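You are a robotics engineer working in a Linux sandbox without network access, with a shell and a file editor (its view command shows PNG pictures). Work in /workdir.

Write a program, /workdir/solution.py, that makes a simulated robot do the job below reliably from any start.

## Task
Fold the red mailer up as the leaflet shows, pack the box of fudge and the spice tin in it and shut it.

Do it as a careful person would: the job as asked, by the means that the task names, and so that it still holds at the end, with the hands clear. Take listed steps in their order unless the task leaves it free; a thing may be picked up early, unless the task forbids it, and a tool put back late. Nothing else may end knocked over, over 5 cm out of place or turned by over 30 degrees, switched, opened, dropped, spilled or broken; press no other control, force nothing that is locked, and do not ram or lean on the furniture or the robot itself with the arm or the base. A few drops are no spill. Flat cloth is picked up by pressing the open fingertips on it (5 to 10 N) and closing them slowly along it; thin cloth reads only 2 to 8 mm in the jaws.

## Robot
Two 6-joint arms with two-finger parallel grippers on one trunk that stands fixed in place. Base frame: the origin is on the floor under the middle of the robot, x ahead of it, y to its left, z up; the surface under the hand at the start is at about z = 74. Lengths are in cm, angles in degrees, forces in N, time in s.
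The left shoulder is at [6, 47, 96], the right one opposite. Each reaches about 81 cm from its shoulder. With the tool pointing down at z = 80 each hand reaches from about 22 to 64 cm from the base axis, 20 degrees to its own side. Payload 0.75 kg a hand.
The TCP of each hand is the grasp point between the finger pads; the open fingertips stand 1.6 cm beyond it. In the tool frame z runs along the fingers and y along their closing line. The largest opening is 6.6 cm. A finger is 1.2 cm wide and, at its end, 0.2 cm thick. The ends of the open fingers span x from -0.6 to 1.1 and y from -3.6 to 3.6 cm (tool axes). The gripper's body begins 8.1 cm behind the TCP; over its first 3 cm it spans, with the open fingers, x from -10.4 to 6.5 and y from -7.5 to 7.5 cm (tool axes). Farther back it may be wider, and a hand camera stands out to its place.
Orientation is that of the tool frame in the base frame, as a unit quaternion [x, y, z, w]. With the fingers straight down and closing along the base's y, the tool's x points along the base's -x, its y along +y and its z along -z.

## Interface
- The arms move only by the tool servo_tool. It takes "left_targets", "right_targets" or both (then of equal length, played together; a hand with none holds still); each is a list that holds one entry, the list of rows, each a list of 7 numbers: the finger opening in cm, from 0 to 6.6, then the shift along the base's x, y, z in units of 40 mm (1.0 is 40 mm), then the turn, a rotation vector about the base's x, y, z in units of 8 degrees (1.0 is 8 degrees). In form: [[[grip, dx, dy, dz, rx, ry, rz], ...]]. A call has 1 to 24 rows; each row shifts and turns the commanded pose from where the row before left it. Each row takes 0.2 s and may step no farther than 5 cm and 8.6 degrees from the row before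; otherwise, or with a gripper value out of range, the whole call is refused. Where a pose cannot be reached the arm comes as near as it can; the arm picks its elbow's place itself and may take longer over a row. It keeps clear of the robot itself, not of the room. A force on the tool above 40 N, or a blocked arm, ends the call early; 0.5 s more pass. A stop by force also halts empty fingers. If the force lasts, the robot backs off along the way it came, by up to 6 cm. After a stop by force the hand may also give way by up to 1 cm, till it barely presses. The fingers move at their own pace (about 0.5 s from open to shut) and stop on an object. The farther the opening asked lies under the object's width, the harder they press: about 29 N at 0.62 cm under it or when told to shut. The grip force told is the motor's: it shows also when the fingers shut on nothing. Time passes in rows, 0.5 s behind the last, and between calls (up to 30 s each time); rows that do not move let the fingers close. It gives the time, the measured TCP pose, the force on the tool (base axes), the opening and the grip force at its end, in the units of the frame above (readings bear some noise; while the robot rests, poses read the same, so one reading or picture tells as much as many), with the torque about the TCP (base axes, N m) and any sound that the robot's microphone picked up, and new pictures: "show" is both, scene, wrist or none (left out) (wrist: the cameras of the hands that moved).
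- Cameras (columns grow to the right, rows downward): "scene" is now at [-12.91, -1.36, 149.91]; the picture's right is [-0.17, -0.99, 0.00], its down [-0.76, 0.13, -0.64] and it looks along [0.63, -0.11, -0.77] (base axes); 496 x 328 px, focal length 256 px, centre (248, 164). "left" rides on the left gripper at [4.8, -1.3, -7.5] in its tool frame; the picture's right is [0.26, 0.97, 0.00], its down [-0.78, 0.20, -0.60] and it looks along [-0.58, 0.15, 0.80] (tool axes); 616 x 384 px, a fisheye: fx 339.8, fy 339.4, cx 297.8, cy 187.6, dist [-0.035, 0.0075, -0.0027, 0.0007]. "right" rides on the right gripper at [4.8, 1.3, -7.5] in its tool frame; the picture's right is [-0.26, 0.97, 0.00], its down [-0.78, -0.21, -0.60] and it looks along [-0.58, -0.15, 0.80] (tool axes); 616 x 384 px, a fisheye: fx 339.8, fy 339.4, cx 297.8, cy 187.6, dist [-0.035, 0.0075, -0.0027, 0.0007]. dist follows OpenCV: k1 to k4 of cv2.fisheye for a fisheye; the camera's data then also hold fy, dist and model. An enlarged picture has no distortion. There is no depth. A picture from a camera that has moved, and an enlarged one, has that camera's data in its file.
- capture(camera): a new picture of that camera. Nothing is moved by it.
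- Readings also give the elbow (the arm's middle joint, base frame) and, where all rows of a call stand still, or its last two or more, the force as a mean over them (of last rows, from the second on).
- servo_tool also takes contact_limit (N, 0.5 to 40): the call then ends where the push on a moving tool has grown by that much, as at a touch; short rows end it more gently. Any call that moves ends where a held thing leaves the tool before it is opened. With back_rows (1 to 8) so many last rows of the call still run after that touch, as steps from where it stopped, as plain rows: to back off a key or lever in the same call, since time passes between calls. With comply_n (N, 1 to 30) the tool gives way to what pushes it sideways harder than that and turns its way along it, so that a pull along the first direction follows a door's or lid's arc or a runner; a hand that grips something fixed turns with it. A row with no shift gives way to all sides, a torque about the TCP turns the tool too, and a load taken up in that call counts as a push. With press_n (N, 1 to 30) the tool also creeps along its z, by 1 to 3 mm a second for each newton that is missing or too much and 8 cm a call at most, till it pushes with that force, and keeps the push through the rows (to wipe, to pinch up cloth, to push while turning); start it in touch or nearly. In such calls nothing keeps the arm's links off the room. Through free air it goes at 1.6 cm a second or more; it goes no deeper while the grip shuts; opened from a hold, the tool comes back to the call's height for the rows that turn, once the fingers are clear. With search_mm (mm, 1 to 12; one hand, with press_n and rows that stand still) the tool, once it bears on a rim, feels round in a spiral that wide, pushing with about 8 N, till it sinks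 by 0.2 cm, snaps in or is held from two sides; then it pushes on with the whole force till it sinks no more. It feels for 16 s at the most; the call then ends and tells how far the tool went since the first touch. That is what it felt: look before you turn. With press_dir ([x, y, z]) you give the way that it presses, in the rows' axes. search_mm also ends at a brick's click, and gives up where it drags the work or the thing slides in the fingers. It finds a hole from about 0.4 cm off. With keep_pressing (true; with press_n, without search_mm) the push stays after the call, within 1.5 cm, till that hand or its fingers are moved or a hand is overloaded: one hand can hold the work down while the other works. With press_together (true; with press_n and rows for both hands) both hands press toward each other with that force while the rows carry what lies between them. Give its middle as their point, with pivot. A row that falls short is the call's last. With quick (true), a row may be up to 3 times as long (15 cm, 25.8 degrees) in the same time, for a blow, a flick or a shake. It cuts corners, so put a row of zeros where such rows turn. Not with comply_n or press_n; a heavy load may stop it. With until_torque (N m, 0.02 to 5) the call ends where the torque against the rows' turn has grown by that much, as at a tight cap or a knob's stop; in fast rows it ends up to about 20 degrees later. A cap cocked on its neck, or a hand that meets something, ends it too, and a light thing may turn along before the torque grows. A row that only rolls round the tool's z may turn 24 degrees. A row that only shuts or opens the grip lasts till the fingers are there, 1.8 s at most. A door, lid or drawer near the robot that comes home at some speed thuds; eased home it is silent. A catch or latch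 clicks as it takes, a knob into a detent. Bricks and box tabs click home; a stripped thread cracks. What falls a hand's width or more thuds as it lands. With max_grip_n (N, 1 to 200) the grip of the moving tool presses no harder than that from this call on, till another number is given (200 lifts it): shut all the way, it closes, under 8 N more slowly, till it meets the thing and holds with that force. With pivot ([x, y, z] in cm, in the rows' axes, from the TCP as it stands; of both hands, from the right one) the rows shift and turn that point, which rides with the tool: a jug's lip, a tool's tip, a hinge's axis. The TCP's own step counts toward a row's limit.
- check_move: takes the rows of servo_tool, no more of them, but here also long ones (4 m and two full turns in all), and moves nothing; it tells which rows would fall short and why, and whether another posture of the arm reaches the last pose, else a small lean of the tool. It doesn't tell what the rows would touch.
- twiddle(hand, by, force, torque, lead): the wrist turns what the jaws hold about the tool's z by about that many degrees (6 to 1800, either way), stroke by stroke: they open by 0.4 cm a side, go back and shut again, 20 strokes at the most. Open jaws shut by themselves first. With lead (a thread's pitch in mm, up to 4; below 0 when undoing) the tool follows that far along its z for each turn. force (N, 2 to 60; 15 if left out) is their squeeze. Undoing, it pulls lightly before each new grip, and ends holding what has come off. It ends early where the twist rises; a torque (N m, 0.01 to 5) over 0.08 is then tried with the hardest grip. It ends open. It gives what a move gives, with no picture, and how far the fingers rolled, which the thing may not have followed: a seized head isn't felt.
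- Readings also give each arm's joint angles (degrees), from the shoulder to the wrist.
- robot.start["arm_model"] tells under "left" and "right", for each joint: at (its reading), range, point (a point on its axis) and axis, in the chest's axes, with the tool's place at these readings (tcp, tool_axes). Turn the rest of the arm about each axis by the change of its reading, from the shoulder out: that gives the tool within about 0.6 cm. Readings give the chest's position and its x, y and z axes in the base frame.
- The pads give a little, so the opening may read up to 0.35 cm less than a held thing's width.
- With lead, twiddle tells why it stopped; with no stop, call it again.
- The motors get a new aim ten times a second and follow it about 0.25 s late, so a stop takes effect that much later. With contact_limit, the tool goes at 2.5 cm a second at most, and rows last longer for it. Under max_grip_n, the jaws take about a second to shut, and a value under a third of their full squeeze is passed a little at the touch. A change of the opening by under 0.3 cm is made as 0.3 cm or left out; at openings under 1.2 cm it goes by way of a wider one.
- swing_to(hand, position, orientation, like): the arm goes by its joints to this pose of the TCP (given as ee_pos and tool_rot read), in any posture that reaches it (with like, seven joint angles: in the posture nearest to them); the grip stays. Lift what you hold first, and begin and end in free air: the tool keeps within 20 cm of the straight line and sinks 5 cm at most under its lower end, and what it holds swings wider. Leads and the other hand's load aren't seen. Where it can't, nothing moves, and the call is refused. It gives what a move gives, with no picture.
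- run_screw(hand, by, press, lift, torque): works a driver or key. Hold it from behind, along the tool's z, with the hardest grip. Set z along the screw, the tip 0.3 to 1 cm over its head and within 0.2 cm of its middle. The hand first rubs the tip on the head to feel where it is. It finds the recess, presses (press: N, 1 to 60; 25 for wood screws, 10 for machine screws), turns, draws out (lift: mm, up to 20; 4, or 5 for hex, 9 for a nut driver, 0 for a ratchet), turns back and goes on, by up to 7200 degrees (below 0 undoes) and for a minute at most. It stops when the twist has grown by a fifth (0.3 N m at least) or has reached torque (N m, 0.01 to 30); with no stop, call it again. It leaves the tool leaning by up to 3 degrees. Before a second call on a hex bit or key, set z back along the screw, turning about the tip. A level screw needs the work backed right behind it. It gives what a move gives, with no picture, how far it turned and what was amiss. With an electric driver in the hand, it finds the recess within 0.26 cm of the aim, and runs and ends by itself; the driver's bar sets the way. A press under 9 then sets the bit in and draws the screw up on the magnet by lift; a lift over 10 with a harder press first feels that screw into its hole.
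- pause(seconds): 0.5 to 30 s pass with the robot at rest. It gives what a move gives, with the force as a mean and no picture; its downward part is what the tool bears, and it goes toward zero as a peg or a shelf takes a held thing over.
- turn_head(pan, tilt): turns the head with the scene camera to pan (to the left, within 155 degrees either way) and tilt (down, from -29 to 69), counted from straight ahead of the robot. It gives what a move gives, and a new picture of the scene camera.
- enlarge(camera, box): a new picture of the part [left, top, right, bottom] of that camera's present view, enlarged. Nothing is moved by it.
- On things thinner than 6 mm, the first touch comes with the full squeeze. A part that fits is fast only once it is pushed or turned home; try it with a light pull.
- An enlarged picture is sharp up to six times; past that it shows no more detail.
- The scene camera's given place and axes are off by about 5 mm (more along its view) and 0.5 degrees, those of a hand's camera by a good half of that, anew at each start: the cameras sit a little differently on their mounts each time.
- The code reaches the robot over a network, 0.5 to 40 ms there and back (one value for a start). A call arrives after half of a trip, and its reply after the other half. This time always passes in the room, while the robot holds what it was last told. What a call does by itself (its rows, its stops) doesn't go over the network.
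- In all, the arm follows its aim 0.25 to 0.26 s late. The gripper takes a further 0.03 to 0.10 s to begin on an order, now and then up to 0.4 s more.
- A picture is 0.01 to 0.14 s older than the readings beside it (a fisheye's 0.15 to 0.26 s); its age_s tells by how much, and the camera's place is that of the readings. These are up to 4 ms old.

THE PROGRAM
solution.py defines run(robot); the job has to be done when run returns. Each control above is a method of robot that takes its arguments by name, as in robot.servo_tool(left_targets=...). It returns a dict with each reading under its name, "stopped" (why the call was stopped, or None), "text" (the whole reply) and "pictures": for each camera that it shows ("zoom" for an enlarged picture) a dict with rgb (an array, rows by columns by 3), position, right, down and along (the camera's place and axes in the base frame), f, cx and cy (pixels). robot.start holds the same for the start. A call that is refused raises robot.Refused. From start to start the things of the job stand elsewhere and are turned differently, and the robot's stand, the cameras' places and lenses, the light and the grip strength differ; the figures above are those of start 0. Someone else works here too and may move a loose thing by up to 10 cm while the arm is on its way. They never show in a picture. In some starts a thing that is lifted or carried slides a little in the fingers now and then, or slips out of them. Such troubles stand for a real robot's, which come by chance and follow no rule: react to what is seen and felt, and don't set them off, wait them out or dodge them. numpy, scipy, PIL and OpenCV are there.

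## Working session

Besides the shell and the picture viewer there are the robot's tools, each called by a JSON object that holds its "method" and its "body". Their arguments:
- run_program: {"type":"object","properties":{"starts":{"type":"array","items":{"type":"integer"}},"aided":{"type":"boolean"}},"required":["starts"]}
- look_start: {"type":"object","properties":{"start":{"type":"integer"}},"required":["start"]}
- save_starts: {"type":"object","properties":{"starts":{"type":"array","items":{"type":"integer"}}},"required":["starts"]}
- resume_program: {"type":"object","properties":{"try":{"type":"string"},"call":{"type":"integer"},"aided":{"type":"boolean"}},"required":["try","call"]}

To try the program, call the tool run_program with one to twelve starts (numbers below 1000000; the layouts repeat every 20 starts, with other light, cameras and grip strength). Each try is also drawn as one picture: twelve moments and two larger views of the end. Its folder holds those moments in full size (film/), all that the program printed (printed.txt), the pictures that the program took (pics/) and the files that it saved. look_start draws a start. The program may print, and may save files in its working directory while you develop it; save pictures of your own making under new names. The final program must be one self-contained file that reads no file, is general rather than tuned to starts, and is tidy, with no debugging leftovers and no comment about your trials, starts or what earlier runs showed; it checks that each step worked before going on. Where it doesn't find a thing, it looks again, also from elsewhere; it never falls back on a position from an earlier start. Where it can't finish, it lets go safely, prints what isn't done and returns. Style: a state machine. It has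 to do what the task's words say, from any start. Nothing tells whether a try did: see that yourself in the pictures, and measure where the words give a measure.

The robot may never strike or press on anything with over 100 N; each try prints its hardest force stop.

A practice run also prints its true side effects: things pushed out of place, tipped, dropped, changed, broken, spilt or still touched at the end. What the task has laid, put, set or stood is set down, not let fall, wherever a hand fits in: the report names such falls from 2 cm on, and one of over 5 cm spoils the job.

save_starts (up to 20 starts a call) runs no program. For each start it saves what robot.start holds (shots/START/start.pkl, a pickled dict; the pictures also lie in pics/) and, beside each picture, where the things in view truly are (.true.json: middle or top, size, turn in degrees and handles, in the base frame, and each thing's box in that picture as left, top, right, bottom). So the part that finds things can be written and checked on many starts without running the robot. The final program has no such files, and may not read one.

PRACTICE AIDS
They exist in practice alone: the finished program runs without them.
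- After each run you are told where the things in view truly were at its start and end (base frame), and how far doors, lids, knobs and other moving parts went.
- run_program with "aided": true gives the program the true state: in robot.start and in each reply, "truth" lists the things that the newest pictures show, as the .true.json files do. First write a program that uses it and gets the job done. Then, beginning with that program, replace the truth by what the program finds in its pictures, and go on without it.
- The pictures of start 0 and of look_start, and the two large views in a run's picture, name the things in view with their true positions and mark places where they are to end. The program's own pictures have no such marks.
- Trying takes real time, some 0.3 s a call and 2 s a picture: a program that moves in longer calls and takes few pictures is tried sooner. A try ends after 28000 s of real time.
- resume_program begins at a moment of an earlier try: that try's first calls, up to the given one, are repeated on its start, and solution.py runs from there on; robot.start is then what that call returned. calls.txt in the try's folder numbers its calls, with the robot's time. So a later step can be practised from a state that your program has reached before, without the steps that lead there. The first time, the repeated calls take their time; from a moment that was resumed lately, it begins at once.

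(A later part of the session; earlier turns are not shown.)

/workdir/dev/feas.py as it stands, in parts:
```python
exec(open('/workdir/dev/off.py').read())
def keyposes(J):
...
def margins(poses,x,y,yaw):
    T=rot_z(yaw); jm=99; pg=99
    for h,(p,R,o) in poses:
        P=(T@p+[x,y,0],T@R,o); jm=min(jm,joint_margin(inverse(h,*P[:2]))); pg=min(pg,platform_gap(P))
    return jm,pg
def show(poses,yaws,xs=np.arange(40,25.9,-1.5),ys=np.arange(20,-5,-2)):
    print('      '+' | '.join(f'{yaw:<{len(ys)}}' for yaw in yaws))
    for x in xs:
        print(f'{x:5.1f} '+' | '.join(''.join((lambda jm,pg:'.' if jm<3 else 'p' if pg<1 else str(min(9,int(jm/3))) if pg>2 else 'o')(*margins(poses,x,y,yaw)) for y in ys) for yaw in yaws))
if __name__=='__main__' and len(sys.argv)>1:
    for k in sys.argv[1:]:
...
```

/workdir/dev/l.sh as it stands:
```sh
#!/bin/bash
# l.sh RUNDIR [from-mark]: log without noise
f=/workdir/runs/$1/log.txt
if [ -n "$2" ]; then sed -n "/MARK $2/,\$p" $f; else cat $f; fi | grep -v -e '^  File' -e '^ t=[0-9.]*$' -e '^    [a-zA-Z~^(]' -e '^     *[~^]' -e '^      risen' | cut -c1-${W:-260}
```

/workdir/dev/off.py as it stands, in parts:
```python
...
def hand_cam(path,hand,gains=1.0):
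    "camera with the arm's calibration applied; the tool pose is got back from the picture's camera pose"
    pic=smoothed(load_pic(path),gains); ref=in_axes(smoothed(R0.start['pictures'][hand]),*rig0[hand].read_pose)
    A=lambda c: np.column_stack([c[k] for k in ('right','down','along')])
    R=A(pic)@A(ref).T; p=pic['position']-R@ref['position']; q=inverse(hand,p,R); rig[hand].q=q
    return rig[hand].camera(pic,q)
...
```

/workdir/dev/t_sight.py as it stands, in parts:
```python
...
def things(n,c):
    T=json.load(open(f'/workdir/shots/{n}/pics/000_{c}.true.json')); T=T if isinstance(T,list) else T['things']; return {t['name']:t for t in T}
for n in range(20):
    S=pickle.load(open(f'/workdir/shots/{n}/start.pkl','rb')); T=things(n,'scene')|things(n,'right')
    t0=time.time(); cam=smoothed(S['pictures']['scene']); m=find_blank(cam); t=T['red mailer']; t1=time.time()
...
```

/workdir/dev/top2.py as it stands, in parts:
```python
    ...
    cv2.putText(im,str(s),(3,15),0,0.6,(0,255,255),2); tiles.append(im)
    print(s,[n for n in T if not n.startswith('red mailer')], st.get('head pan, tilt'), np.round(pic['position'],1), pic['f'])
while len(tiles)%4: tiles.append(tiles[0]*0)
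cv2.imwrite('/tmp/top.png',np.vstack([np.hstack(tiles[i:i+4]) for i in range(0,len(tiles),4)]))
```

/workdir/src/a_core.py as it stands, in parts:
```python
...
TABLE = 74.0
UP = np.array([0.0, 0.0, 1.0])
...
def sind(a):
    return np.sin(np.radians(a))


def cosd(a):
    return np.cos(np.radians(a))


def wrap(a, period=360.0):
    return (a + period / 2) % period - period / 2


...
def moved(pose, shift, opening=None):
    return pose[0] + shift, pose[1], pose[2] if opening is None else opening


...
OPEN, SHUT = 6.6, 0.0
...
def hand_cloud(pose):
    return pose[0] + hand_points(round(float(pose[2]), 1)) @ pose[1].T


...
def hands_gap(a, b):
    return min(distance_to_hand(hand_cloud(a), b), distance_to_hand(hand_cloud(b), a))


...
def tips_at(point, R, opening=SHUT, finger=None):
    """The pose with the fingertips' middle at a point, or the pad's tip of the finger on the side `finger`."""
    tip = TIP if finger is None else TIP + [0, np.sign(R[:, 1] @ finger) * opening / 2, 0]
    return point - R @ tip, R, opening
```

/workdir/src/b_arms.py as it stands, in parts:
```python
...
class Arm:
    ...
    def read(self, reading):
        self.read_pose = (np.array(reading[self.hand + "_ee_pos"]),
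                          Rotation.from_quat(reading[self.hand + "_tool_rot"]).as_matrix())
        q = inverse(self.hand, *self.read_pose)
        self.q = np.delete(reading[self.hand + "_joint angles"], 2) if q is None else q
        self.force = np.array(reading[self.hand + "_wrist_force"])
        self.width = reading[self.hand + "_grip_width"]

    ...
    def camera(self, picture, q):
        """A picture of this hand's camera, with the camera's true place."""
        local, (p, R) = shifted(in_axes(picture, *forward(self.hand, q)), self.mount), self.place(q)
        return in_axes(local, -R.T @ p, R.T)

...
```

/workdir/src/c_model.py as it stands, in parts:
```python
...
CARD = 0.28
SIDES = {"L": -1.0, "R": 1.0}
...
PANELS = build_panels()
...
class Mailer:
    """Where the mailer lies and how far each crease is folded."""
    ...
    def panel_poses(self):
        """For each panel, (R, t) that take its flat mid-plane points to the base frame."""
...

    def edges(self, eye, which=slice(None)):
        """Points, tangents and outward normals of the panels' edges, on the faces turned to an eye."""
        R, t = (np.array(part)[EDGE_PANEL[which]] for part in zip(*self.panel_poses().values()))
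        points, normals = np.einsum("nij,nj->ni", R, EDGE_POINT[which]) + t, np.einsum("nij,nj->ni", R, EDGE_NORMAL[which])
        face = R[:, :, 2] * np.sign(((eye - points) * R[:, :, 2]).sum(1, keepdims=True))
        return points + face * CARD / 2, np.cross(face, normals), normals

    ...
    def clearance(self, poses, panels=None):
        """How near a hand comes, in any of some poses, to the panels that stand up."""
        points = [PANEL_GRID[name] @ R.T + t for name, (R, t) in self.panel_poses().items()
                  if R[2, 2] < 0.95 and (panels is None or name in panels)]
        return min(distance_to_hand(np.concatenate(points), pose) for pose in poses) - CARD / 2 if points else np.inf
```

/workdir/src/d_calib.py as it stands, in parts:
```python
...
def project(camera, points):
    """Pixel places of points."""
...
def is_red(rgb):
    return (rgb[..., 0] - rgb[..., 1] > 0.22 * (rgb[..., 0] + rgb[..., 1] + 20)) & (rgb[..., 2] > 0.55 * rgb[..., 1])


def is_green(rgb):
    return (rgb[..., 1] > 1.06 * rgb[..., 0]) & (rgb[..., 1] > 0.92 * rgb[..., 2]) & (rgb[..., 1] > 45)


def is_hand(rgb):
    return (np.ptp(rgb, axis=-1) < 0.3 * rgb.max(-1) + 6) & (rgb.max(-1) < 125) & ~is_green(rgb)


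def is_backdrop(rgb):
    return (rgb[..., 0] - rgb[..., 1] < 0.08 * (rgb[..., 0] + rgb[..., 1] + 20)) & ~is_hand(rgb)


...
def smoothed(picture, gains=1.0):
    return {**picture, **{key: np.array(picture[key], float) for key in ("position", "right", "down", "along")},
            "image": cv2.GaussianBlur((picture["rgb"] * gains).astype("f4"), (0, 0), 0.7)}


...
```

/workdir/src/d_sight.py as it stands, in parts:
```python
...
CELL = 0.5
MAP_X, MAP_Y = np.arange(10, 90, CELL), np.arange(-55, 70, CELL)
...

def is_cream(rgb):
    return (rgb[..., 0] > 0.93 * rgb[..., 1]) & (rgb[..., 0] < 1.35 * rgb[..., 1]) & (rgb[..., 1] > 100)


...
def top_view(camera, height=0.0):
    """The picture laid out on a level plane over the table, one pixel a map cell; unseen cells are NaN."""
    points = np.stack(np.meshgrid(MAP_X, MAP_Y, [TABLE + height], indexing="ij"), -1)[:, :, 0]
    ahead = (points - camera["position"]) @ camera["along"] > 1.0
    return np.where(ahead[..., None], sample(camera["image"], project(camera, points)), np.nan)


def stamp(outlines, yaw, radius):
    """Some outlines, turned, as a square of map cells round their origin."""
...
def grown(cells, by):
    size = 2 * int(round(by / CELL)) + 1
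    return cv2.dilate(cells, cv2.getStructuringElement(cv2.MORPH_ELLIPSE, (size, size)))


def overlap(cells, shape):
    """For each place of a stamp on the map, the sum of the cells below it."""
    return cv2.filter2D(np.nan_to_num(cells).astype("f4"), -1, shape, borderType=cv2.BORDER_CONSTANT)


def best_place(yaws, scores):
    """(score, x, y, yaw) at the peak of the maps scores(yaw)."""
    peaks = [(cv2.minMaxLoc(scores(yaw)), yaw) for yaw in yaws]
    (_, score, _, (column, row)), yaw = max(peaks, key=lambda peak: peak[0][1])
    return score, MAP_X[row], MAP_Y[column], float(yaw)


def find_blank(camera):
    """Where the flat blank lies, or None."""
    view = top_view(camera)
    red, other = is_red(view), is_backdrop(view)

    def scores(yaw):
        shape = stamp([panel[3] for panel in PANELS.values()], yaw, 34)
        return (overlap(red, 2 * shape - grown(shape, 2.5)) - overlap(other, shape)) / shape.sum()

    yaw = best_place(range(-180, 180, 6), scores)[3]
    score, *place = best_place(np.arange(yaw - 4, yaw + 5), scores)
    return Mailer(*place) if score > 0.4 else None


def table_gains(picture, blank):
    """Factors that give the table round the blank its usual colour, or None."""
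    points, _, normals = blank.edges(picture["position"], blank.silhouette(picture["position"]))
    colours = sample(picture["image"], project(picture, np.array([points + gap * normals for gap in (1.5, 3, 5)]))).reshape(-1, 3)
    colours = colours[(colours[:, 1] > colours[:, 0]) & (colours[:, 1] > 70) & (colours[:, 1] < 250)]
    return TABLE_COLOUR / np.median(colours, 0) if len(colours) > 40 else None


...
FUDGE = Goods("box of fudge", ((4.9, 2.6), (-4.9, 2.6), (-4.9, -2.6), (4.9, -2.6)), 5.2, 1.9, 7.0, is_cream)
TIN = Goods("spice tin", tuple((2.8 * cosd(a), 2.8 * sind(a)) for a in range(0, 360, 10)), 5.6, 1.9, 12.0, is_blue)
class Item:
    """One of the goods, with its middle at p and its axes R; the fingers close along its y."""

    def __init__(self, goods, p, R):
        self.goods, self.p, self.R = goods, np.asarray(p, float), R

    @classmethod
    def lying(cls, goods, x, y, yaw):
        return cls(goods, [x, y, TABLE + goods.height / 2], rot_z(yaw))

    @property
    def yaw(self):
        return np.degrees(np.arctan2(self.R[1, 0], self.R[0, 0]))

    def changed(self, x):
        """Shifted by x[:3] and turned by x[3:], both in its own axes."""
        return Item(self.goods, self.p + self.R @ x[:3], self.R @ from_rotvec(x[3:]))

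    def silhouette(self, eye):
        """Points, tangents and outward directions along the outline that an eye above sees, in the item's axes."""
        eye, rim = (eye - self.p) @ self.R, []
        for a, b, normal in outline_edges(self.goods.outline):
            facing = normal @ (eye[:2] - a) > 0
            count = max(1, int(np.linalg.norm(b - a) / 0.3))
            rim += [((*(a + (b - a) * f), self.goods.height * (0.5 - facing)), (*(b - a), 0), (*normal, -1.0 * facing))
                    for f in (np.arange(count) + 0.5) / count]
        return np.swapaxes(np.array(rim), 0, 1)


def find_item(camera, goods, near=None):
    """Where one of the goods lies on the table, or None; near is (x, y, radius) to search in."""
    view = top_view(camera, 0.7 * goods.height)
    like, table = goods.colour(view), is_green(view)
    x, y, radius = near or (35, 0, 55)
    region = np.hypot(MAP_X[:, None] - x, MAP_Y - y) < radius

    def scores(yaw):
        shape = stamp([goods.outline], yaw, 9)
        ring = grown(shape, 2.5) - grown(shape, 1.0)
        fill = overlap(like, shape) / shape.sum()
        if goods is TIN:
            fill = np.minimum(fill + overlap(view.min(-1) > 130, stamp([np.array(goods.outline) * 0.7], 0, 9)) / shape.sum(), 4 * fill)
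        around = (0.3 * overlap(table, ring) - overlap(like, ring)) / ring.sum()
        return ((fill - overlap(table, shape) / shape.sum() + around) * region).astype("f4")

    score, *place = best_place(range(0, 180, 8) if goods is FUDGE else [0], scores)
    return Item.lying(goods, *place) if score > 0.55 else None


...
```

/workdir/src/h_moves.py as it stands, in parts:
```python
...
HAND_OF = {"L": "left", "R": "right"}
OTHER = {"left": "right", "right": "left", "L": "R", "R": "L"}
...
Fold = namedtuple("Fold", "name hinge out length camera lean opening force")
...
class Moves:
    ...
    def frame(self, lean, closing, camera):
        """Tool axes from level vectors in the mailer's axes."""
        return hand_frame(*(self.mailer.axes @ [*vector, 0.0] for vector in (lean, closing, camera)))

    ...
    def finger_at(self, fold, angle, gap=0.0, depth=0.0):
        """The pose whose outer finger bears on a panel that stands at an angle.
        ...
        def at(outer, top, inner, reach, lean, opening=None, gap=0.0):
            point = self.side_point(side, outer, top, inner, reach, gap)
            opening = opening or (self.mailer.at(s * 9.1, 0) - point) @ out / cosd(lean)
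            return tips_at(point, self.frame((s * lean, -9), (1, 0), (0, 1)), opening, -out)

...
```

```bash
cd /workdir; ls runs/036_start40/pics | head -12; W=200 dev/l.sh 036_start40 | head -120
```

```text
000_left.json
000_left.png
000_right.json
000_right.png
000_scene.json
000_scene.png
001_left.json
001_left.png
001_right.json
001_right.png
002_left.json
002_left.png
calibrated [(array([-0.43, -0.03,  0.26,  2.34, -2.71,  1.57]), array([-0.07, -0.09,  0.13])), (array([-0.45, -0.27,  0.2 , -0.73,  0.84,  1.73]), array([ 0.14,  0.03, -0.17]))] 37.52875444802337 13.2
   [servo_tool t=22.9 rows=6] l tips=[28.11 30.01 74.31] F=[ 0.3  0.1 -0.2] g=0.0 
      >> stopped in row 5 (left hand): the force on the tool passed its limit at 43 N (the readings are from after the stop); the commanded pose is now the measured one
sliding t=28.6 | l (37.21 24.30 0.33) e(0.00 0.00 0.00) F(-6 6 12) g0.00 | r (37.98 -12.52 0.44) e(0.00 0.00 0.00) F(7 4 11) g0.00 || M=(37.0, 7.3, 74.2, -81.0, 0)
sliding t=30.2 | l (37.09 24.01 0.34) e(0.00 0.00 0.00) F(1 -3 10) g0.00 | r (36.64 -13.26 0.44) e(0.00 0.00 0.00) F(7 9 9) g0.00 || M=(36.5, 6.9, 74.2, -82.0, 0)
sliding t=31.6 | l (37.00 24.24 0.31) e(0.00 0.00 0.00) F(1 -3 5) g0.00 | r (36.57 -13.46 0.41) e(0.00 0.00 0.00) F(-2 3 7) g0.00
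sliding t=32.8
slid t=40.2 | l (30.89 31.62 19.57) e(0.00 0.00 0.00) F(3 -2 -0) g0.00 | r (31.00 -21.61 19.87) e(0.00 0.00 0.00) F(3 2 0) g0.00 || M=(36.4, 6.6, 74.2, -82.0, 0)
   look () -> 36.74 6.14 -82.4 moved 0.34 -0.46 -0.4 n=[316] {} true [36.4, 6.6, 74.2] -82.0
sliding t=53.2 | l (36.56 24.54 0.33) e(0.00 0.00 0.00) F(-7 2 12) g0.00 | r (37.81 -13.25 0.32) e(0.00 0.00 0.00) F(5 3 8) g0.00 || M=(36.8, 6.1, 74.2, -86.0, 0)
sliding t=54.6 | l (36.78 24.51 0.33) e(0.00 0.00 0.00) F(-4 1 9) g0.00 | r (37.00 -13.31 0.28) e(0.00 0.00 0.00) F(7 3 9) g0.00 || M=(36.6, 6.0, 74.2, -88.0, 0)
slid t=62.0 | l (30.74 31.64 19.49) e(0.00 0.00 0.00) F(4 -1 -1) g0.00 | r (31.30 -21.85 19.66) e(0.00 0.00 0.00) F(2 3 -1) g0.00 || M=(36.5, 6.0, 74.2, -88.0, 0)
   look () -> 36.84 5.53 -88.7 moved 0.34 -0.47 -0.7 n=[316] {} true [36.5, 6.0, 74.2] -88.0
#### MARK placed t 63.2 call 39
   look () -> 37.09 5.96 -88.8 moved 0.25 0.43 -0.2 n=[257] {} true [36.7, 6.4, 74.1] -88.0
   look ('left',) -> 37.10 5.98 -88.8 moved 0.01 0.02 0.0 n=[213, 64] [ 0.08  0.08  0.1   0.1  -0.11  0.02] {} true [36.7, 6.5, 74.1] -88.0
slipped t=84.9 | l (31.13 2.61 1.37) e(0.00 0.00 0.00) F(1 0 -2) g6.60 | r (41.21 1.96 0.53) e(0.61 0.03 -0.02) F(1 -1 23) g0.00 || M=(37.7, 6.7, 74.1, -89.0, 0) | front 1.1
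let go t=86.9 | l (26.97 2.61 1.39) e(0.00 0.00 0.00) F(1 -2 -2) g6.60
   look ('left',) -> 38.05 6.20 -89.7 moved 0.95 0.22 -0.9 n=[211, 64] [ 0.02  0.05 -0.08  0.06 -0.08 -0.03] {} true [37.7, 6.7, 74.1] -89.0
lifted t=102.6 | l (31.35 2.60 4.73) e(0.00 0.00 0.00) F(-11 4 2) g6.60 | r (41.42 1.94 0.54) e(0.80 0.01 -0.01) F(4 -0 23) g0.00 || M=(38.0, 6.7, 74.1, -90.0, 0) | front 39.1
let go t=104.4 | l (27.65 2.82 4.55) e(0.00 0.00 0.00) F(2 -4 -1) g6.60 | front 14.3
   look ('left',) -> 38.38 6.27 -90.8 moved 0.33 0.06 -1.0 n=[176, 46] [-0.04 -0.15  0.05  0.07 -0.05  0.07] {} true [38.0, 6.7, 74.1] -90.0
lifted t=117.3 | l (32.28 9.12 4.21) e(0.00 0.00 0.00) F(-6 -0 -2) g6.60 || M=(38.1, 6.8, 74.1, -91.0, 0) | front 48.3
led t=121.7 | l (40.40 8.89 3.90) e(-0.28 -0.20 0.57) F(-7 5 10) g6.60 | front 142.3 | front ear L -14.7 | front ear R -14.7
held t=152.3 | l (40.63 8.88 3.66) e(-0.06 -0.21 0.32) F(-6 4 8) g6.60 || M=(38.1, 6.7, 74.1, -91.0, 0) | front 146.0 | front ear L -26.4 | front ear R -26.4
front t=155.7 | l (34.21 9.02 10.06) e(0.00 0.00 0.00) F(1 -0 -2) g6.60 | front 87.1 | front ear L -12.2 | front ear R -12.2
   look () -> 38.46 6.25 -91.2 moved 0.07 -0.01 -0.4 n=[252] {} true [38.1, 6.7, 74.1] -91.0
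#### MARK front t 156.9 call 104
{'L': (-1, 15), 'R': (-1, 15)}
wall held t=163.3 | l (33.03 11.91 3.10) e(0.12 -0.04 -0.06) F(-2 2 3) g0.19 | front 84.9
   look () -> 38.38 6.10 -91.9 moved -0.08 -0.15 -0.7 n=[239] {} true [38.0, 6.6, 74.2] -91.0
sweep t=171.6 | l (33.20 11.92 3.10) e(0.29 -0.03 -0.06) F(-0 0 2) g0.19 | r (32.02 -5.56 3.00) e(-0.03 -0.18 -0.10) F(-2 -4 1) g5.02 || M=(38.5, 7.0, 74.2, -89.0, 0) | front ear R 36.7
sweep t=174.2 | r (33.20 -1.12 3.15) e(0.11 -0.30 -0.02) F(-2 -5 1) g5.04 || M=(38.5, 6.9, 74.2, -89.0, 0) | front ear R 123.6
sweep t=175.6 | r (33.02 0.36 3.16) e(0.28 -0.33 0.01) F(-1 -4 0) g1.99 || M=(38.2, 6.7, 74.2, -91.0, 0) | front ear R 162.6
pinched t=177.4 | r (33.05 0.47 3.17) e(0.21 -0.21 0.01) F(-2 -5 1) g0.60 | front ear R 172.0
   look () -> 38.52 6.38 -90.6 moved 0.14 0.28 1.2 n=[222] {} true [38.1, 6.8, 74.2] -90.0
sweep t=186.6 | l (32.45 18.22 2.89) e(-0.23 0.09 -0.21) F(-3 4 2) g5.02 | r (33.19 0.55 3.19) e(0.35 -0.15 0.03) F(-0 -3 0) g0.60 || M=(38.3, 6.8, 74.2, -91.0, 0) | front ear L 43.3
sweep t=189.2 | l (33.51 13.76 3.04) e(-0.02 0.23 -0.14) F(-2 4 -0) g5.04 | front 85.6 | front ear L 124.0
sweep t=190.5 | l (33.15 12.11 3.04) e(0.03 0.09 -0.11) F(-0 3 0) g2.02 || M=(38.0, 7.1, 74.2, -89.0, 0) | front ear L 160.9
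pinched t=192.3 | l (33.22 12.10 3.06) e(0.01 0.07 -0.09) F(-1 2 1) g0.65 || M=(38.1, 7.0, 74.2, -90.0, 0) | front ear L 172.0
   look () -> 38.51 6.55 -90.1 moved -0.01 0.17 0.5 n=[211] {} true [38.1, 7.0, 74.2] -90.0
carried t=195.2 | l (29.14 10.58 3.07) e(-0.04 0.12 -0.09) F(2 -3 -2) g0.62 | r (28.99 -0.85 3.16) e(0.14 0.02 0.01) F(3 4 0) g0.58 || M=(34.1, 5.4, 74.2, -90.0, 0)
front ear R t=198.2 | r (31.22 -0.95 9.51) e(0.00 0.00 0.00) F(-0 0 -2) g6.58 || M=(33.9, 5.4, 74.2, -91.0, 0) | front ear R 103.5
front ear L t=201.1 | l (31.13 10.73 10.13) e(0.00 0.00 0.00) F(0 1 -2) g6.60 | r (31.23 -0.93 9.69) e(0.01 0.02 0.18) F(1 1 -1) g6.58 || M=(33.5, 4.8, 74.2, -89.0, 0) | front 83.8 | front ear L 102.0
   look () -> 33.87 4.32 -89.7 moved -0.63 -0.68 0.3 n=[173] {} true [33.5, 4.8, 74.2] -89.0
#### MARK front ears t 202.3 call 147
   look () -> 33.42 4.20 -88.6 moved -0.46 -0.13 1.1 n=[224] {} true [33.1, 4.6, 74.1] -88.0
   look ('right',) -> 33.41 4.19 -88.6 moved -0.00 -0.01 0.0 n=[194, 63] [-0.03  0.05  0.14 -0.03 -0.01  0.  ] {} true [33.1, 4.6, 74.1] -88.0
lifted t=240.9 | l (36.47 7.61 0.57) e(0.06 -0.01 -0.02) F(-4 6 25) g0.00 | r (41.00 -4.70 5.06) e(0.00 0.00 0.00) F(-0 -3 0) g3.19 || M=(33.1, 4.6, 74.1, -88.0, 0) | back ear R 64.0 | front 87.7 | fr
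let go t=242.9 | r (40.98 -9.35 4.62) e(0.00 0.00 0.00) F(4 3 -1) g3.17 | back ear R 29.2
   look ('right',) -> 33.47 4.17 -88.2 moved 0.06 -0.02 0.4 n=[193, 82] [-0.01 -0.08 -0.05 -0.41  0.16 -0.24] {} true [33.1, 4.6, 74.1] -88.0
lifted t=249.9 | r (41.11 -4.70 2.95) e(0.00 0.00 0.00) F(-4 -4 -0) g3.19 | back ear R 58.9
led t=255.1 | r (40.85 1.16 1.43) e(0.07 0.07 0.21) F(-3 -4 2) g3.17 | back ear R 169.8
held t=258.7
back ear R t=262.2 | r (40.88 -3.72 9.97) e(0.00 0.00 0.00) F(0 -0 -2) g3.17 | back ear R 98.6
   look () -> 33.48 4.14 -88.2 moved 0.01 -0.03 -0.0 n=[187] {} true [33.1, 4.6, 74.1] -88.0
#### MARK ear R t 263.4 call 197
   look () -> 33.34 4.98 -88.1 moved -0.14 0.84 0.1 n=[223] {} true [33.0, 5.4, 74.1] -88.0
   look ('left',) -> 33.37 5.02 -88.2 moved 0.02 0.04 -0.0 n=[196, 68] [-0.13  0.04 -0.   -0.09 -0.15  0.25] {} true [33.0, 5.4, 74.1] -88.0
lifted t=308.4 | l (40.52 15.15 4.53) e(0.00 0.00 0.00) F(-1 6 4) g3.26 | r (34.56 2.14 0.49) e(0.03 0.04 -0.01) F(-2 -4 24) g0.00 || M=(33.0, 5.5, 74.1, -88.0, 0) | back ear L 53.4 | front ear L 101.
let go t=310.2 | l (40.30 18.85 4.50) e(0.00 0.00 0.00) F(2 -3 -2) g3.19 | back ear L 23.0
   look ('left',) -> 33.38 5.04 -88.2 moved 0.02 0.02 -0.1 n=[203, 73] [-0.09  0.02  0.04  0.05 -0.09  0.05] {} true [33.0, 5.5, 74.1] -88.0
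lifted t=320.9 | l (40.23 13.63 2.92) e(0.00 0.00 0.00) F(-2 2 -1) g3.22 | back ear L 65.9
led t=326.1 | l (40.62 8.72 1.33) e(0.13 0.14 0.12) F(-4 6 4) g3.24 | back ear L 172.0
held t=329.6
back ear L t=333.2 | l (40.39 13.32 10.16) e(0.00 0.00 0.00) F(-1 1 -2) g3.19 | back ear L 99.9
   look () -> 33.40 5.02 -88.3 moved 0.02 -0.02 -0.0 n=[193] {} true [33.0, 5.5, 74.1] -88.0
#### MARK ear L t 334.4 call 250
   look () -> 32.97 4.27 -88.0 moved -0.43 -0.76 0.3 n=[180] {} true [32.6, 4.7, 74.2] -87.0
ears pinched t=355.3 | l (39.90 13.06 2.99) e(0.04 0.06 -0.35) F(3 -4 -0) g0.19 | r (40.26 -3.90 2.81) e(-0.20 0.06 -0.53) F(6 6 1) g0.19 || M=(32.5, 4.8, 74.2, -87.0, 0) | back ear L 90.2 | back ear 
back wall t=358.9 | l (37.56 12.82 3.86) e(-0.02 -0.09 0.08) F(2 -2 -0) g0.19 | r (38.16 -4.00 3.40) e(-0.01 0.04 -0.37) F(2 4 -1) g0.19 || M=(32.2, 4.7, 74.3, -87.0, 1) | back 35.8 | back ear L 89.5
   look () -> 32.54 4.34 -87.6 moved -0.43 0.07 0.4 n=[129] {'back': 38.3} true [32.2, 4.7, 74.3] -87.0
ears pinched t=369.8 | l (38.11 13.03 4.29) e(-0.04 -0.03 -0.27) F(5 -4 1) g0.19 | r (38.11 -3.98 3.67) e(-0.06 0.05 -0.11) F(0 2 -1) g0.19 || M=(32.2, 4.8, 74.5, -87.0, 3) | back 34.4
back wall t=384.5 | l (34.42 12.88 3.32) e(0.10 -0.02 0.14) F(0 -0 3) g0.19 | r (32.08 -7.50 13.44) e(-0.05 -0.08 0.02) F(2 3 -0) g2.69 || M=(31.6, 4.9, 74.4, -86.0, 2) | back 88.7
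   look () -> 32.01 4.42 -86.1 moved -0.52 0.09 1.5 n=[125] {'back': 89.8} true [31.6, 4.9, 74.4] -86.0
straddling t=390.3 | l (34.34 12.95 3.19) e(0.02 0.04 0.02) F(0 1 3) g0.19 | r (33.97 -3.99 0.86) e(0.00 0.00 0.00) F(0 1 1) g1.20 || M=(31.6, 4.9, 74.3, -86.0, 2) | back ear L 88.4 | front 87.0 | fro
clamped t=394.6 | l (34.31 13.05 2.98) e(-0.01 0.15 -0.20) F(-0 2 2) g0.19 | r (34.12 -3.70 0.55) e(0.00 0.00 0.00) F(-6 -7 19) g0.19 || M=(31.6, 5.0, 74.2, -85.0, 0) | back 91.0 | back ear R 90.6 | f
#### MARK back t 395.7 call 287
released t=399.0 | l (34.55 13.10 13.98) e(0.00 0.00 0.00) F(-0 0 -3) g2.38 || M=(31.6, 5.1, 74.2, -85.0, 0)
   look () -> 32.04 4.59 -85.5 moved 0.03 0.17 0.6 n=[119] {} true [31.6, 5.1, 74.2] -85.0
   look ('left',) -> 32.04 4.64 -85.4 moved -0.00 0.05 0.0 n=[165, 29] [ 0.08  0.14 -0.21  0.02 -0.02 -0.02] {} true [31.7, 5.1, 74.2] -85.0
slipped t=416.8 | l (29.82 22.19 3.61) e(0.00 0.00 0.00) F(-1 1 -1) g4.58 | r (34.26 -3.63 0.51) e(0.13 0.06 -0.05) F(-5 -5 18) g0.19 || M=(31.6, 5.0, 74.2, -84.0, 0)
let go t=418.6 | l (29.43 26.12 4.00) e(0.00 0.00 0.00) F(2 -2 -2) g4.58
   look ('left',) -> 31.97 4.60 -84.2 moved -0.07 -0.05 1.2 n=[170, 24] [ 0.01 -0.11 -0.08 -0.01 -0.01 -0.02] {} true [31.6, 5.0, 74.2] -84.0
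lifted t=433.7 | l (29.20 22.49 4.66) e(0.00 0.00 0.00) F(-3 8 3) g4.70 || M=(31.5, 5.0, 74.1, -83.0, 0) | back ear R 91.2 | inner L 27.7 | top L 13.9
let go t=435.5 | l (28.94 25.94 5.04) e(0.00 0.00 0.00) F(3 -2 -2) g4.58 | r (34.38 -3.62 0.51) e(0.25 0.07 -0.05) F(-3 -4 19) g0.19 || M=(31.6, 5.0, 74.2, -83.0, 0) | inner L 8.5 | top L -0.6
   look ('left',) -> 31.98 4.55 -83.6 moved 0.01 -0.05 0.6 n=[163, 26] [ 0.03 -0.04 -0.01 -0.01 -0.01 -0.01] {} true [31.6, 5.0, 74.2] -83.0
lifted t=449.2 | l (29.19 21.31 4.25) e(0.00 0.00 0.00) F(1 3 -2) g4.63 || M=(31.5, 4.9, 74.1, -82.0, 0) | inner L 33.9 | outer L 4.1 | top L 14.1
let go t=451.2 | l (28.66 26.09 4.66) e(0.00 0.00 0.00) F(3 -2 -1) g4.58 || M=(31.6, 4.9, 74.2, -82.0, 0) | inner L 12.8 | outer L -0.8 | top L 0.4
   look ('left',) -> 31.99 4.49 -83.0 moved 0.01 -0.06 0.6 n=[151, 25] [ 0.01  0.19  0.18 -0.   -0.02 -0.1 ] {} true [31.6, 4.9, 74.2] -82.0
lifted t=463.6 | l (29.02 21.87 4.14) e(0.00 0.00 0.00) F(-1 4 -2) g4.63 | r (34.49 -3.56 0.51) e(0.36 0.12 -0.05) F(-2 -3 20) g0.19 || M=(31.6, 5.0, 74.1, -82.0, 0) | inner L 34.3 | outer L 1.4 | top
raised t=466.2 | l (29.91 18.82 8.64) e(0.03 0.14 0.16) F(0 2 -3) g4.61 || M=(31.6, 5.0, 74.2, -83.0, 1) | inner L 33.6 | outer L 26.1
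raised t=469.0 | l (30.25 14.34 10.80) e(0.03 0.21 0.13) F(-2 4 2) g4.61 || M=(31.6, 5.0, 74.1, -83.0, 0) | inner L 32.5 | outer L 55.9 | top L 12.3
raised t=472.0 | l (30.91 9.40 10.22) e(0.10 0.16 0.15) F(-2 5 2) g4.32 || M=(31.7, 5.0, 74.2, -83.0, 0) | back ear L 90.1 | inner L 28.5 | outer L 90.4 | top L 11.3
top t=474.0 | l (31.11 8.48 8.53) e(0.14 0.03 0.43) F(2 -1 3) g1.97 || M=(31.7, 5.0, 74.1, -83.0, 0) | back ear L 96.6 | inner L 38.9 | outer L 83.0 | top L 48.3
top t=475.8 | l (31.11 8.39 6.17) e(0.10 0.02 0.25) F(1 -1 3) g1.15 | inner L 37.4 | outer L 86.2 | top L 74.9
top t=477.6 | l (30.99 9.14 4.15) e(0.09 -0.01 0.38) F(1 -2 4) g1.15 | back ear L 94.3 | front 87.7 | front ear L 91.5 | inner L 56.0 | outer L 87.9 | top L 84.7
held t=488.2 | back ear L 90.7 | front ear L 90.6 | inner L 52.8 | top L 87.7
side raised t=491.9 | l (30.25 15.18 16.08) e(0.00 0.00 0.00) F(1 -0 -2) g4.32 || M=(31.7, 5.1, 74.2, -83.0, 0) | inner L 28.7 | top L 51.1
   look () -> 32.21 4.58 -83.7 moved 0.22 0.09 -0.6 n=[89] {} true [31.7, 5.1, 74.2] -83.0
#### MARK side L t 493.0 call 380
upright t=501.5 | l (31.05 12.67 6.74) e(0.09 -0.17 0.04) F(-0 2 1) g6.60 | inner L 33.2 | outer L 77.5 | top L 63.9
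closed in t=503.3 | l (31.09 11.49 6.18) e(0.06 -0.11 0.02) F(-1 4 2) g4.20 | r (34.54 -3.45 0.51) e(0.40 0.23 -0.05) F(-1 -5 20) g0.19 || M=(31.7, 5.1, 74.1, -83.0, 0) | inner L 34.4 | outer L 90.4
down t=505.9 | l (31.02 11.55 4.61) e(0.01 -0.09 0.10) F(-1 4 4) g3.94 | inner L 42.8 | top L 80.8
down t=507.5 | l (31.10 11.90 3.53) e(0.15 -0.03 0.22) F(-0 5 4) g3.22 || M=(31.8, 5.1, 74.1, -83.0, 0) | inner L 47.7 | top L 96.0
   [servo_tool t=509.3 rows=4] l tips=[31.09 12.27 76.96] F=[ 1.3 -1.   3.4] g=2.4 
      >> stopped in row 4 (left hand): the held thing left the tool; the commanded pose is now the measured one
down t=510.2 | l (31.09 12.26 2.97) e(0.21 -0.04 0.32) F(1 2 5) g2.40 | inner L 59.6 | top L 98.8
down t=511.4 | l (31.08 12.34 3.02) e(0.25 -0.32 0.94) F(-5 8 6) g2.16 || M=(31.8, 5.1, 74.2, -83.0, 0) | inner L 61.9
deep t=512.8 || M=(31.8, 5.1, 74.1, -83.0, 0) | inner L 66.0 | top L 94.8
rolled t=515.4 | inner L 67.2 | top L 93.9
opened t=517.4 | l (31.06 12.61 1.94) e(0.26 -0.32 0.73) F(0 -1 4) g3.50 | back ear L 90.0 | inner L 63.2 | outer L 89.2 | top L 97.7
#### MARK roll L t 518.5 call 404
held t=524.5 | l (31.49 12.91 1.88) e(0.00 0.00 0.00) F(-8 14 18) g0.84 | r (34.71 -3.56 0.50) e(0.57 0.13 -0.06) F(-0 -2 17) g0.19 || M=(32.1, 5.0, 74.1, -84.0, 0) | front ear L 89.9 | inner L 107.5 
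released t=528.0 | l (31.78 12.09 1.85) e(0.26 -0.77 -0.04) F(-5 8 19) g0.84 | r (34.22 -3.83 12.27) e(0.00 0.00 0.00) F(1 0 -3) g2.40 || M=(32.4, 4.2, 74.2, -84.0, 0) | back 82.1 | inner L 105.2 | to
   look () -> 32.80 3.88 -84.8 moved 0.59 -0.70 -1.1 n=[111] {} true [32.4, 4.2, 74.2] -84.0
   look ('right',) -> 32.88 3.73 -84.5 moved 0.08 -0.15 0.3 n=[150, 28] [ 0.11  0.22 -0.11  0.01 -0.02 -0.01] {} true [32.4, 4.1, 74.2] -84.0
lifted t=548.4 | l (31.91 11.92 1.81) e(0.38 -0.92 -0.08) F(-3 7 20) g0.86 | r (34.14 -13.90 4.56) e(0.00 0.00 0.00) F(-1 -4 -1) g4.63 || M=(32.5, 4.0, 74.1, -84.0, 0) | inner L 103.3 | inner R 35.7 |
let go t=550.2 | r (34.43 -18.01 4.50) e(0.00 0.00 0.00) F(3 3 -2) g4.58 || M=(32.5, 4.0, 74.3, -84.0, 1) | inner L 102.2 | inner R 13.8 | top L 78.1 | top R 0.6
   look ('right',) -> 33.00 3.62 -84.4 moved 0.12 -0.11 0.1 n=[145, 27] [ 0.17  0.05 -0.36  0.06 -0.02  0.12] {} true [32.5, 4.0, 74.3] -84.0
```

```bash
cd /workdir; cat > dev/feas2.py <<'EOF'
import sys; sys.argv=sys.argv[:1]
exec(open('/workdir/dev/feas.py').read())
m=J.mailer
def crease(hand,fold,angle): return [(hand,p) for p in [moved(J.finger_at(fold,0,1.3),0.3*UP),moved(J.finger_at(fold,0,0.8),9*UP),J.finger_at(fold,40,0,0.3)]+[J.finger_at(fold,a,0,1.3) for a in (80,110,130,angle)]+[moved(J.finger_at(fold,85,1.2,1.3),5*UP)]]
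for U in (3.5,4.5):
    FR=crease('right',Fold('front',(U,-5.4),(0,-1),6.5,(-1,0),(8,-9),OPEN,12.5),149)
    Y=(-35,-45,-55,-65,-75,-85,-95)
    if U==3.5: print('right pries'); show(FR,Y)
    res=[]
    for spot in ((U-1.5,4.3),(U-2.5,4.3)):
     for du in range(-35,1,5):
      for dv in range(-5,36,5):
        if not 15<np.hypot(du,dv)<36: continue
        for roll in range(0,360,15):
            cam=(cosd(roll),sind(roll)); R=J.frame((du,dv),(-cam[1],cam[0]),cam); p=tips_at(m.at(*spot,CARD),R)
            if hands_gap(p,FR[6][1])<0.5: continue
            low=hand_cloud(p); low=low[np.linalg.norm(low-p[0],axis=1)>7][:,2].min()-TABLE
            g=min(hands_gap(p,q) for _,q in FR)
            if g>0.5 and low>2:
                c=min(m.changed(angles={'front':a}).clearance([p]) for a in (120,149))
                if c>0.7:
                    P=[('left',p),('left',moved(p,9*UP))]
                    res.append(([margins(P,*pl) for pl in ((31.5,8,-45),(33,4,-50),(35,6,-65),(38,4,-85))],spot,du,dv,roll,g,c))
    sc=lambda r: min(r[5]*2,min(min(j/4,pg) for j,pg in r[0][:3]))
    print(U)
    for r in sorted(res,key=sc,reverse=True)[:12]: print(r[1:5],np.round(r[5:],1),np.round(r[0],0).tolist())
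EOF
time python3 dev/feas2.py
```

```text
right pries
      -35           | -45           | -55           | -65           | -75           | -85           | -95          
 40.0 .........1245 | .........2345 | ........23456 | .......134566 | .......235676 | ......1345566 | ............1
 38.5 .........2345 | ........13456 | .......124566 | .......235666 | ......1345666 | ......2344455 | .............
 37.0 ........13456 | ........24567 | .......235666 | ......1345665 | ......2456765 | .....oooooooo | .............
 35.5 ........23567 | .......234676 | ......1345665 | ......2456665 | .....pppppppp | .....pppppppp | .............
 34.0 .......134567 | ......1245666 | ......2356665 | .....pppppppp | .....pppppppp | .....pppppppp | .............
 32.5 .......245677 | ......2356665 | .....oooooooo | .....pppppppp | ....ppppppppp | ....ppppppppp | .............
 31.0 ......1345776 | ......2456655 | .....pppppppp | ....ppppppppp | ....ppppppppp | ............. | .............
 29.5 ......2456766 | .....oooooooo | .....pppppppp | ....ppppppppp | ....ppppppppp | ............. | .............
 28.0 .....oooooooo | .....pppppppp | ....ppppppppp | ....ppppppppp | ...pppppppppp | ............. | .............
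 26.5 .....pppppppp | ....ppppppppp | ....ppppppppp | ...pppppppppp | ...pppppppppp | ............. | .............
3.5
4.5
real	0m2.945s
user	0m3.102s
sys	0m0.036s
```

```bash
cd /workdir; cat > dev/feas3.py <<'EOF'
import sys; sys.argv=sys.argv[:1]
exec(open('/workdir/dev/feas.py').read())
m=J.mailer
def crease(hand,fold,angle): return [(hand,p) for p in [moved(J.finger_at(fold,0,1.3),0.3*UP),moved(J.finger_at(fold,0,0.8),9*UP),J.finger_at(fold,45,0,0.3),moved(J.finger_at(fold,0,0.8),5*UP)]+[J.finger_at(fold,a,0,1.3) for a in (80,110,130,angle) if a<=angle and angle>80]+[moved(J.finger_at(fold,85,1.2,1.3),5*UP)]*(angle>80)]
def search(hand,spots,busy,places,shapes,top=6):
    res=[]
    for spot in spots:
     for du in range(-30,31,5):
      for dv in range(-20,31,5):
        if np.hypot(du,dv)>30: continue
        for roll in range(0,360,15):
            cam=(cosd(roll),sind(roll)); R=J.frame((du,dv),(-cam[1],cam[0]),cam); p=tips_at(m.at(*spot,CARD),R)
            P=[(hand,p),(hand,moved(p,9*UP))]
            if min(margins(P[:1],*places[0])[0]/4,margins(P[:1],*places[0])[1])<1.5: continue
            low=hand_cloud(p); low=low[np.linalg.norm(low-p[0],axis=1)>7][:,2].min()-TABLE
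            if low<3 or hands_gap(p,busy[-2][1])<1: continue
            g=min(hands_gap(p,q) for _,q in busy)
            if g>1:
                c=min(m.changed(angles=a).clearance([p]) for a in shapes)
                if c>0.7: res.append(([margins(P,*pl) for pl in places],spot,du,dv,roll,g,c))
    sc=lambda r: min(3,r[5]*1.5,r[6]*2,min(min(j/5,pg) for j,pg in r[0]))-0.02*np.hypot(r[2],r[3])
    for r in sorted(res,key=sc,reverse=True)[:top]: print(r[1:5],np.round(r[5:],1),np.round(r[0],0).tolist())
F=Fold('front',(3.5,-5.4),(0,-1),6.5,(-1,0),(8,-9),OPEN,12.5)
PL=((31,8,-45),(34,4,-55),(36,6,-65),(39,4,-85),(34,0,-45))
print('pry holder'); search('left',[(2.5,3.3)],crease('right',F,45),PL,[{'front':45}])
print('crease holder'); search('left',[(-4.0,3.3)],crease('right',F,149),PL,[{'front':a} for a in (90,120,149)])
PL=((28,6,-90),(31,4,-90),(33,6,-90),(28,8,-95))
for side,s in SIDES.items():
    print('ear',side); search(OTHER[HAND_OF[side]],[(s*u,v) for u,v in ((-2.9,0.7),(-4,2),(-2,3.5))],crease(HAND_OF[side],Fold('back ear '+side,(s*8.48,7.2),(s,0),4.97,(0,-1),(13*s,0),3.2,8),171),PL,[{'front':84,'front ear L':100,'front ear R':100,'back ear '+OTHER[side]:100}],8)
EOF
time python3 dev/feas3.py
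```

```text
pry holder
((2.5, 3.3), -20, 0, 255) [1.4 7.1] [[11.0, 9.0], [19.0, 12.0], [21.0, 15.0], [16.0, 19.0], [21.0, 12.0]]
((2.5, 3.3), -20, 10, 255) [1.7 7.5] [[11.0, 10.0], [22.0, 14.0], [22.0, 17.0], [11.0, 20.0], [21.0, 13.0]]
((2.5, 3.3), -20, 10, 330) [1.6 7.5] [[11.0, 9.0], [22.0, 13.0], [22.0, 16.0], [11.0, 19.0], [17.0, 12.0]]
((2.5, 3.3), -20, 10, 240) [1.5 7.3] [[11.0, 10.0], [22.0, 14.0], [22.0, 17.0], [11.0, 20.0], [21.0, 13.0]]
((2.5, 3.3), -20, 5, 255) [1.7 7.3] [[10.0, 9.0], [20.0, 13.0], [23.0, 16.0], [13.0, 19.0], [21.0, 12.0]]
((2.5, 3.3), -20, 10, 285) [1.3 7.3] [[11.0, 9.0], [22.0, 13.0], [22.0, 17.0], [11.0, 20.0], [21.0, 12.0]]
crease holder
((-4.0, 3.3), -20, 20, 270) [1.9 2.1] [[13.0, 7.0], [23.0, 12.0], [27.0, 15.0], [13.0, 21.0], [16.0, 10.0]]
((-4.0, 3.3), -20, 20, 285) [1.8 1.7] [[13.0, 6.0], [23.0, 11.0], [27.0, 15.0], [13.0, 21.0], [16.0, 9.0]]
((-4.0, 3.3), -20, 20, 90) [1.9 2.1] [[12.0, 4.0], [23.0, 7.0], [21.0, 10.0], [14.0, 16.0], [16.0, 7.0]]
((-4.0, 3.3), -20, 20, 330) [1.6 1.8] [[13.0, 6.0], [23.0, 11.0], [27.0, 14.0], [14.0, 20.0], [16.0, 9.0]]
((-4.0, 3.3), -20, 20, 345) [1.4 2.1] [[12.0, 6.0], [23.0, 10.0], [27.0, 14.0], [14.0, 20.0], [16.0, 9.0]]
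((-4.0, 3.3), -20, 20, 315) [1.4 1.7] [[13.0, 6.0], [23.0, 10.0], [27.0, 14.0], [14.0, 21.0], [16.0, 9.0]]
ear L
((4.0, 2), 15, 0, 195) [1.2 0.9] [[21.0, 5.0], [21.0, 8.0], [17.0, 10.0], [19.0, 5.0]]
((4.0, 2), 20, 0, 195) [1.9 0.7] [[23.0, 5.0], [23.0, 8.0], [19.0, 10.0], [21.0, 5.0]]
((4.0, 2), 25, 0, 195) [2.1 0.8] [[19.0, 5.0], [20.0, 8.0], [20.0, 10.0], [18.0, 4.0]]
((4.0, 2), 25, 0, 15) [1.6 0.8] [[19.0, 5.0], [21.0, 8.0], [20.0, 10.0], [19.0, 4.0]]
ear R
((-4.0, 2), -15, 0, 345) [1.2 0.9] [[19.0, 5.0], [24.0, 8.0], [24.0, 10.0], [20.0, 6.0]]
((-4.0, 2), -20, 0, 345) [1.9 0.7] [[15.0, 5.0], [19.0, 8.0], [20.0, 10.0], [16.0, 6.0]]
((-2.9, 0.7), -15, -5, 15) [1.3 0.7] [[10.0, 3.0], [12.0, 6.0], [17.0, 8.0], [13.0, 3.0]]
((-4.0, 2), -25, 0, 165) [1.6 0.8] [[12.0, 5.0], [16.0, 8.0], [18.0, 10.0], [15.0, 6.0]]
((-4.0, 2), -25, 0, 345) [2.1 0.8] [[12.0, 5.0], [16.0, 8.0], [17.0, 10.0], [15.0, 6.0]]
((-2.0, 3.5), -30, 0, 75) [1.3 0.7] [[-10.0, 2.0], [-11.0, 5.0], [-9.0, 7.0], [-2.0, 3.0]]
real	0m12.616s
user	0m12.756s
sys	0m0.044s
```

```bash
cd /workdir; cp -r src dev/src_v44; python3 - <<'EOF'
import re
p='src/d_sight.py'; s=open(p).read()
old=s[s.index('def find_blank(camera):'):s.index('def table_gains')]
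new='''def find_mailer(camera, mailer, turn):
    """Where on the table the mailer lies, turned by `turn` at most from how it was, or None."""
    view, eye = top_view(camera), camera["position"]
    red, other = is_red(view), is_backdrop(view)

    def scores(yaw):
        corners = Mailer(mailer.x, mailer.y, yaw, mailer.angles).corners()
        shadows = [eye + (points - eye) * (TABLE - eye[2]) / (points[:, 2:] - eye[2]) - mailer.at(0, 0) for points in corners]
        shape = stamp([shadow[:, :2] for shadow in shadows], 0, 36)
        return (overlap(red, 2 * shape - grown(shape, 2.5)) - overlap(other, shape)) / shape.sum()

    yaw = best_place(mailer.yaw + np.arange(-turn, turn + 1, 6), scores)[3]
    score, x, y, yaw = best_place(np.arange(yaw - 4, yaw + 5), scores)
    return Mailer(x, y, wrap(yaw + 90) - 90, mailer.angles) if score > 0.3 else None


'''
s=s.replace(old,new)
s=s.replace('''def is_cream(rgb):''','''def is_table(rgb):
    green = rgb[..., 1:2] / (rgb[..., ::2] + 1)
    return ((green > [1.08, 0.97]) & (green < [1.5, 1.3])).all(-1)


def is_cream(rgb):''')
s=s.replace('''like, table = goods.colour(view), is_green(view)''','''like, table = goods.colour(view), is_green(view) | is_red(view)''')
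s+='''

def footprint(outlines):
    """The map cells below some outlines."""
    cells = np.zeros((len(MAP_X), len(MAP_Y)), np.uint8)
    for outline in outlines:
        cv2.fillPoly(cells, [np.round((np.asarray(outline)[:, 1::-1] - [MAP_Y[0], MAP_X[0]]) / CELL).astype(np.int32)], 1)
    return cells


class Distances:
    """How far places lie outside some map cells; below 0 inside them."""

    def __init__(self, cells):
        outside, inside = (cv2.distanceTransform(np.pad(part.astype(np.uint8), 1, constant_values=edge), cv2.DIST_L2, 5)[1:-1, 1:-1]
                           for part, edge in ((cells == 0, 1), (cells > 0, 0)))
        self.values = CELL * np.minimum(outside - inside, 200)

    def __call__(self, points):
        cells = np.round((np.asarray(points)[..., :2] - [MAP_X[0], MAP_Y[0]]) / CELL).astype(int)
        return self.values[tuple(np.moveaxis(np.clip(cells, 0, np.array(self.values.shape) - 1), -1, 0))]


class Room:
    """The table top, and the things on it that must be left alone."""

    def __init__(self, camera, blank, items):
        own = grown(footprint(blank.corners()), 1.0) | grown(footprint([item.corners for item in items]), 2.5)
        free = cv2.morphologyEx(is_table(top_view(camera)).astype(np.uint8) | own, cv2.MORPH_OPEN, np.ones((3, 3), np.uint8))
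        labels = cv2.connectedComponents(free, connectivity=4)[1]
        free = labels == np.bincount(labels[footprint(blank.corners()) > 0]).argmax()
        top = cv2.fillConvexPoly(np.zeros(free.shape, np.uint8), cv2.convexHull(cv2.findNonZero((free & (own == 0)).astype(np.uint8))), 1)
        self.past_edge = Distances(top)
        things = cv2.morphologyEx((~free & (self.past_edge.values < -1.0)).astype(np.uint8), cv2.MORPH_OPEN, np.ones((7, 7), np.uint8))
        self.to_things = Distances(grown(things, 1.0) & ~free)

    def gap(self, points):
        """How far some points keep from the things on the table."""
        return float((self.to_things(points) + 0.15 * np.clip(points[:, 2] - TABLE, 0, 15)).min()) - CELL / 2
'''
s=s.replace('''    def changed(self, x):
        """Shifted by x[:3]''','''    @property
    def corners(self):
        return self.p + np.pad(self.goods.outline, ((0, 0), (0, 1))) @ self.R.T

    def changed(self, x):
        """Shifted by x[:3]''')
open(p,'w').write(s)
p='src/c_model.py'; s=open(p).read()
s=s.replace('''    def edges(self, eye''','''    def corners(self):
        """The corners of each panel."""
        return [np.pad(PANELS[name][3], ((0, 0), (0, 1))) @ R.T + t for name, (R, t) in self.panel_poses().items()]

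    def edges(self, eye''')
open(p,'w').write(s)
EOF
cat > dev/t_room.py <<'EOF'
exec(open('/workdir/dev/off.py').read())
import time
def things(n,c='scene'):
    return {t['name']:t for t in json.load(open(f'/workdir/shots/{n}/pics/000_{c}.true.json'))['things']}
def start_room(n):
    S=pickle.load(open(f'/workdir/shots/{n}/start.pkl','rb')); T=things(n)|things(n,'right')
    cam=smoothed(S['pictures']['scene']); m=find_mailer(cam,Mailer(35,10,-90),180); g=table_gains(cam,m); cam=smoothed(S['pictures']['scene'],g)
    items=[Item.lying(G,*T[G.name]['centre'][:2],T[G.name]['yaw']) for G in (FUDGE,TIN)]
    # paint the hands out
    hand=cv2.dilate((is_hand(cam['image'])).astype(np.uint8),np.ones((5,5),np.uint8)); rows=project(cam,np.array([40,0,74.]))[1]; hand[int(rows):]=0
    from scipy.ndimage import distance_transform_edt
    idx=distance_transform_edt(hand,return_indices=True)[1]; cam['image']=cam['image'][idx[0],idx[1]]
    return S,cam,m,items,Room(cam,m,items)
def draw(cam,room,k=1.6):
    v=np.nan_to_num(top_view(cam)).clip(0,255).astype(np.uint8)[...,::-1].copy(); v[room.past_edge.values>0]//=3; v[room.to_things.values<=0]=(255,0,255)
    return cv2.resize(v[::-1,::-1],None,fx=k,fy=k,interpolation=cv2.INTER_NEAREST)
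if __name__=='__main__':
    tiles=[]
    for n in range(20):
        S,cam,m,items,room=start_room(n); t=things(n)['red mailer']; print(n,np.round([m.x-t['centre'][0],m.y-t['centre'][1],m.yaw-t['yaw']],1),end='; ')
        tiles.append(draw(cam,room,1.5)); cv2.putText(tiles[-1],str(n),(3,15),0,0.6,(0,255,255),2)
    cv2.imwrite('/tmp/top.png',np.vstack([np.hstack(tiles[i:i+4]) for i in range(0,len(tiles),4)]))
EOF
python3 dev/t_room.py
```

```text
0 [-0.6 -0.8  0. ]; 1 [ 0.1 -0.7  0. ]; 2 [ 0.  -0.8  1. ]; 3 [-0.9  0.3  0. ]; 4 [-1.3 -0.2  0. ]; 5 [-1.  -0.6  0. ]; 6 [0.2 0.  0. ]; 7 [ 0.3 -0.1  0. ]; 8 [-0.2  0.8  1. ]; 9 [0.9 0.4 0. ]; 10 [-0.5  0.4  0. ]; 11 [-0.8 -1.   0. ]; 12 [-0.8  1.1  1. ]; 13 [-1.7 -0.3 -1. ]; 14 [-1.1  0.6  0. ]; 15 [0.8 1.1 0. ]; 16 [ 0.1  0.4 -1. ]; 17 [-0.7  0.1  0. ]; 18 [-0.7 -0.7  0. ]; 19 [ 0.8  0.5 -1. ]; 
```

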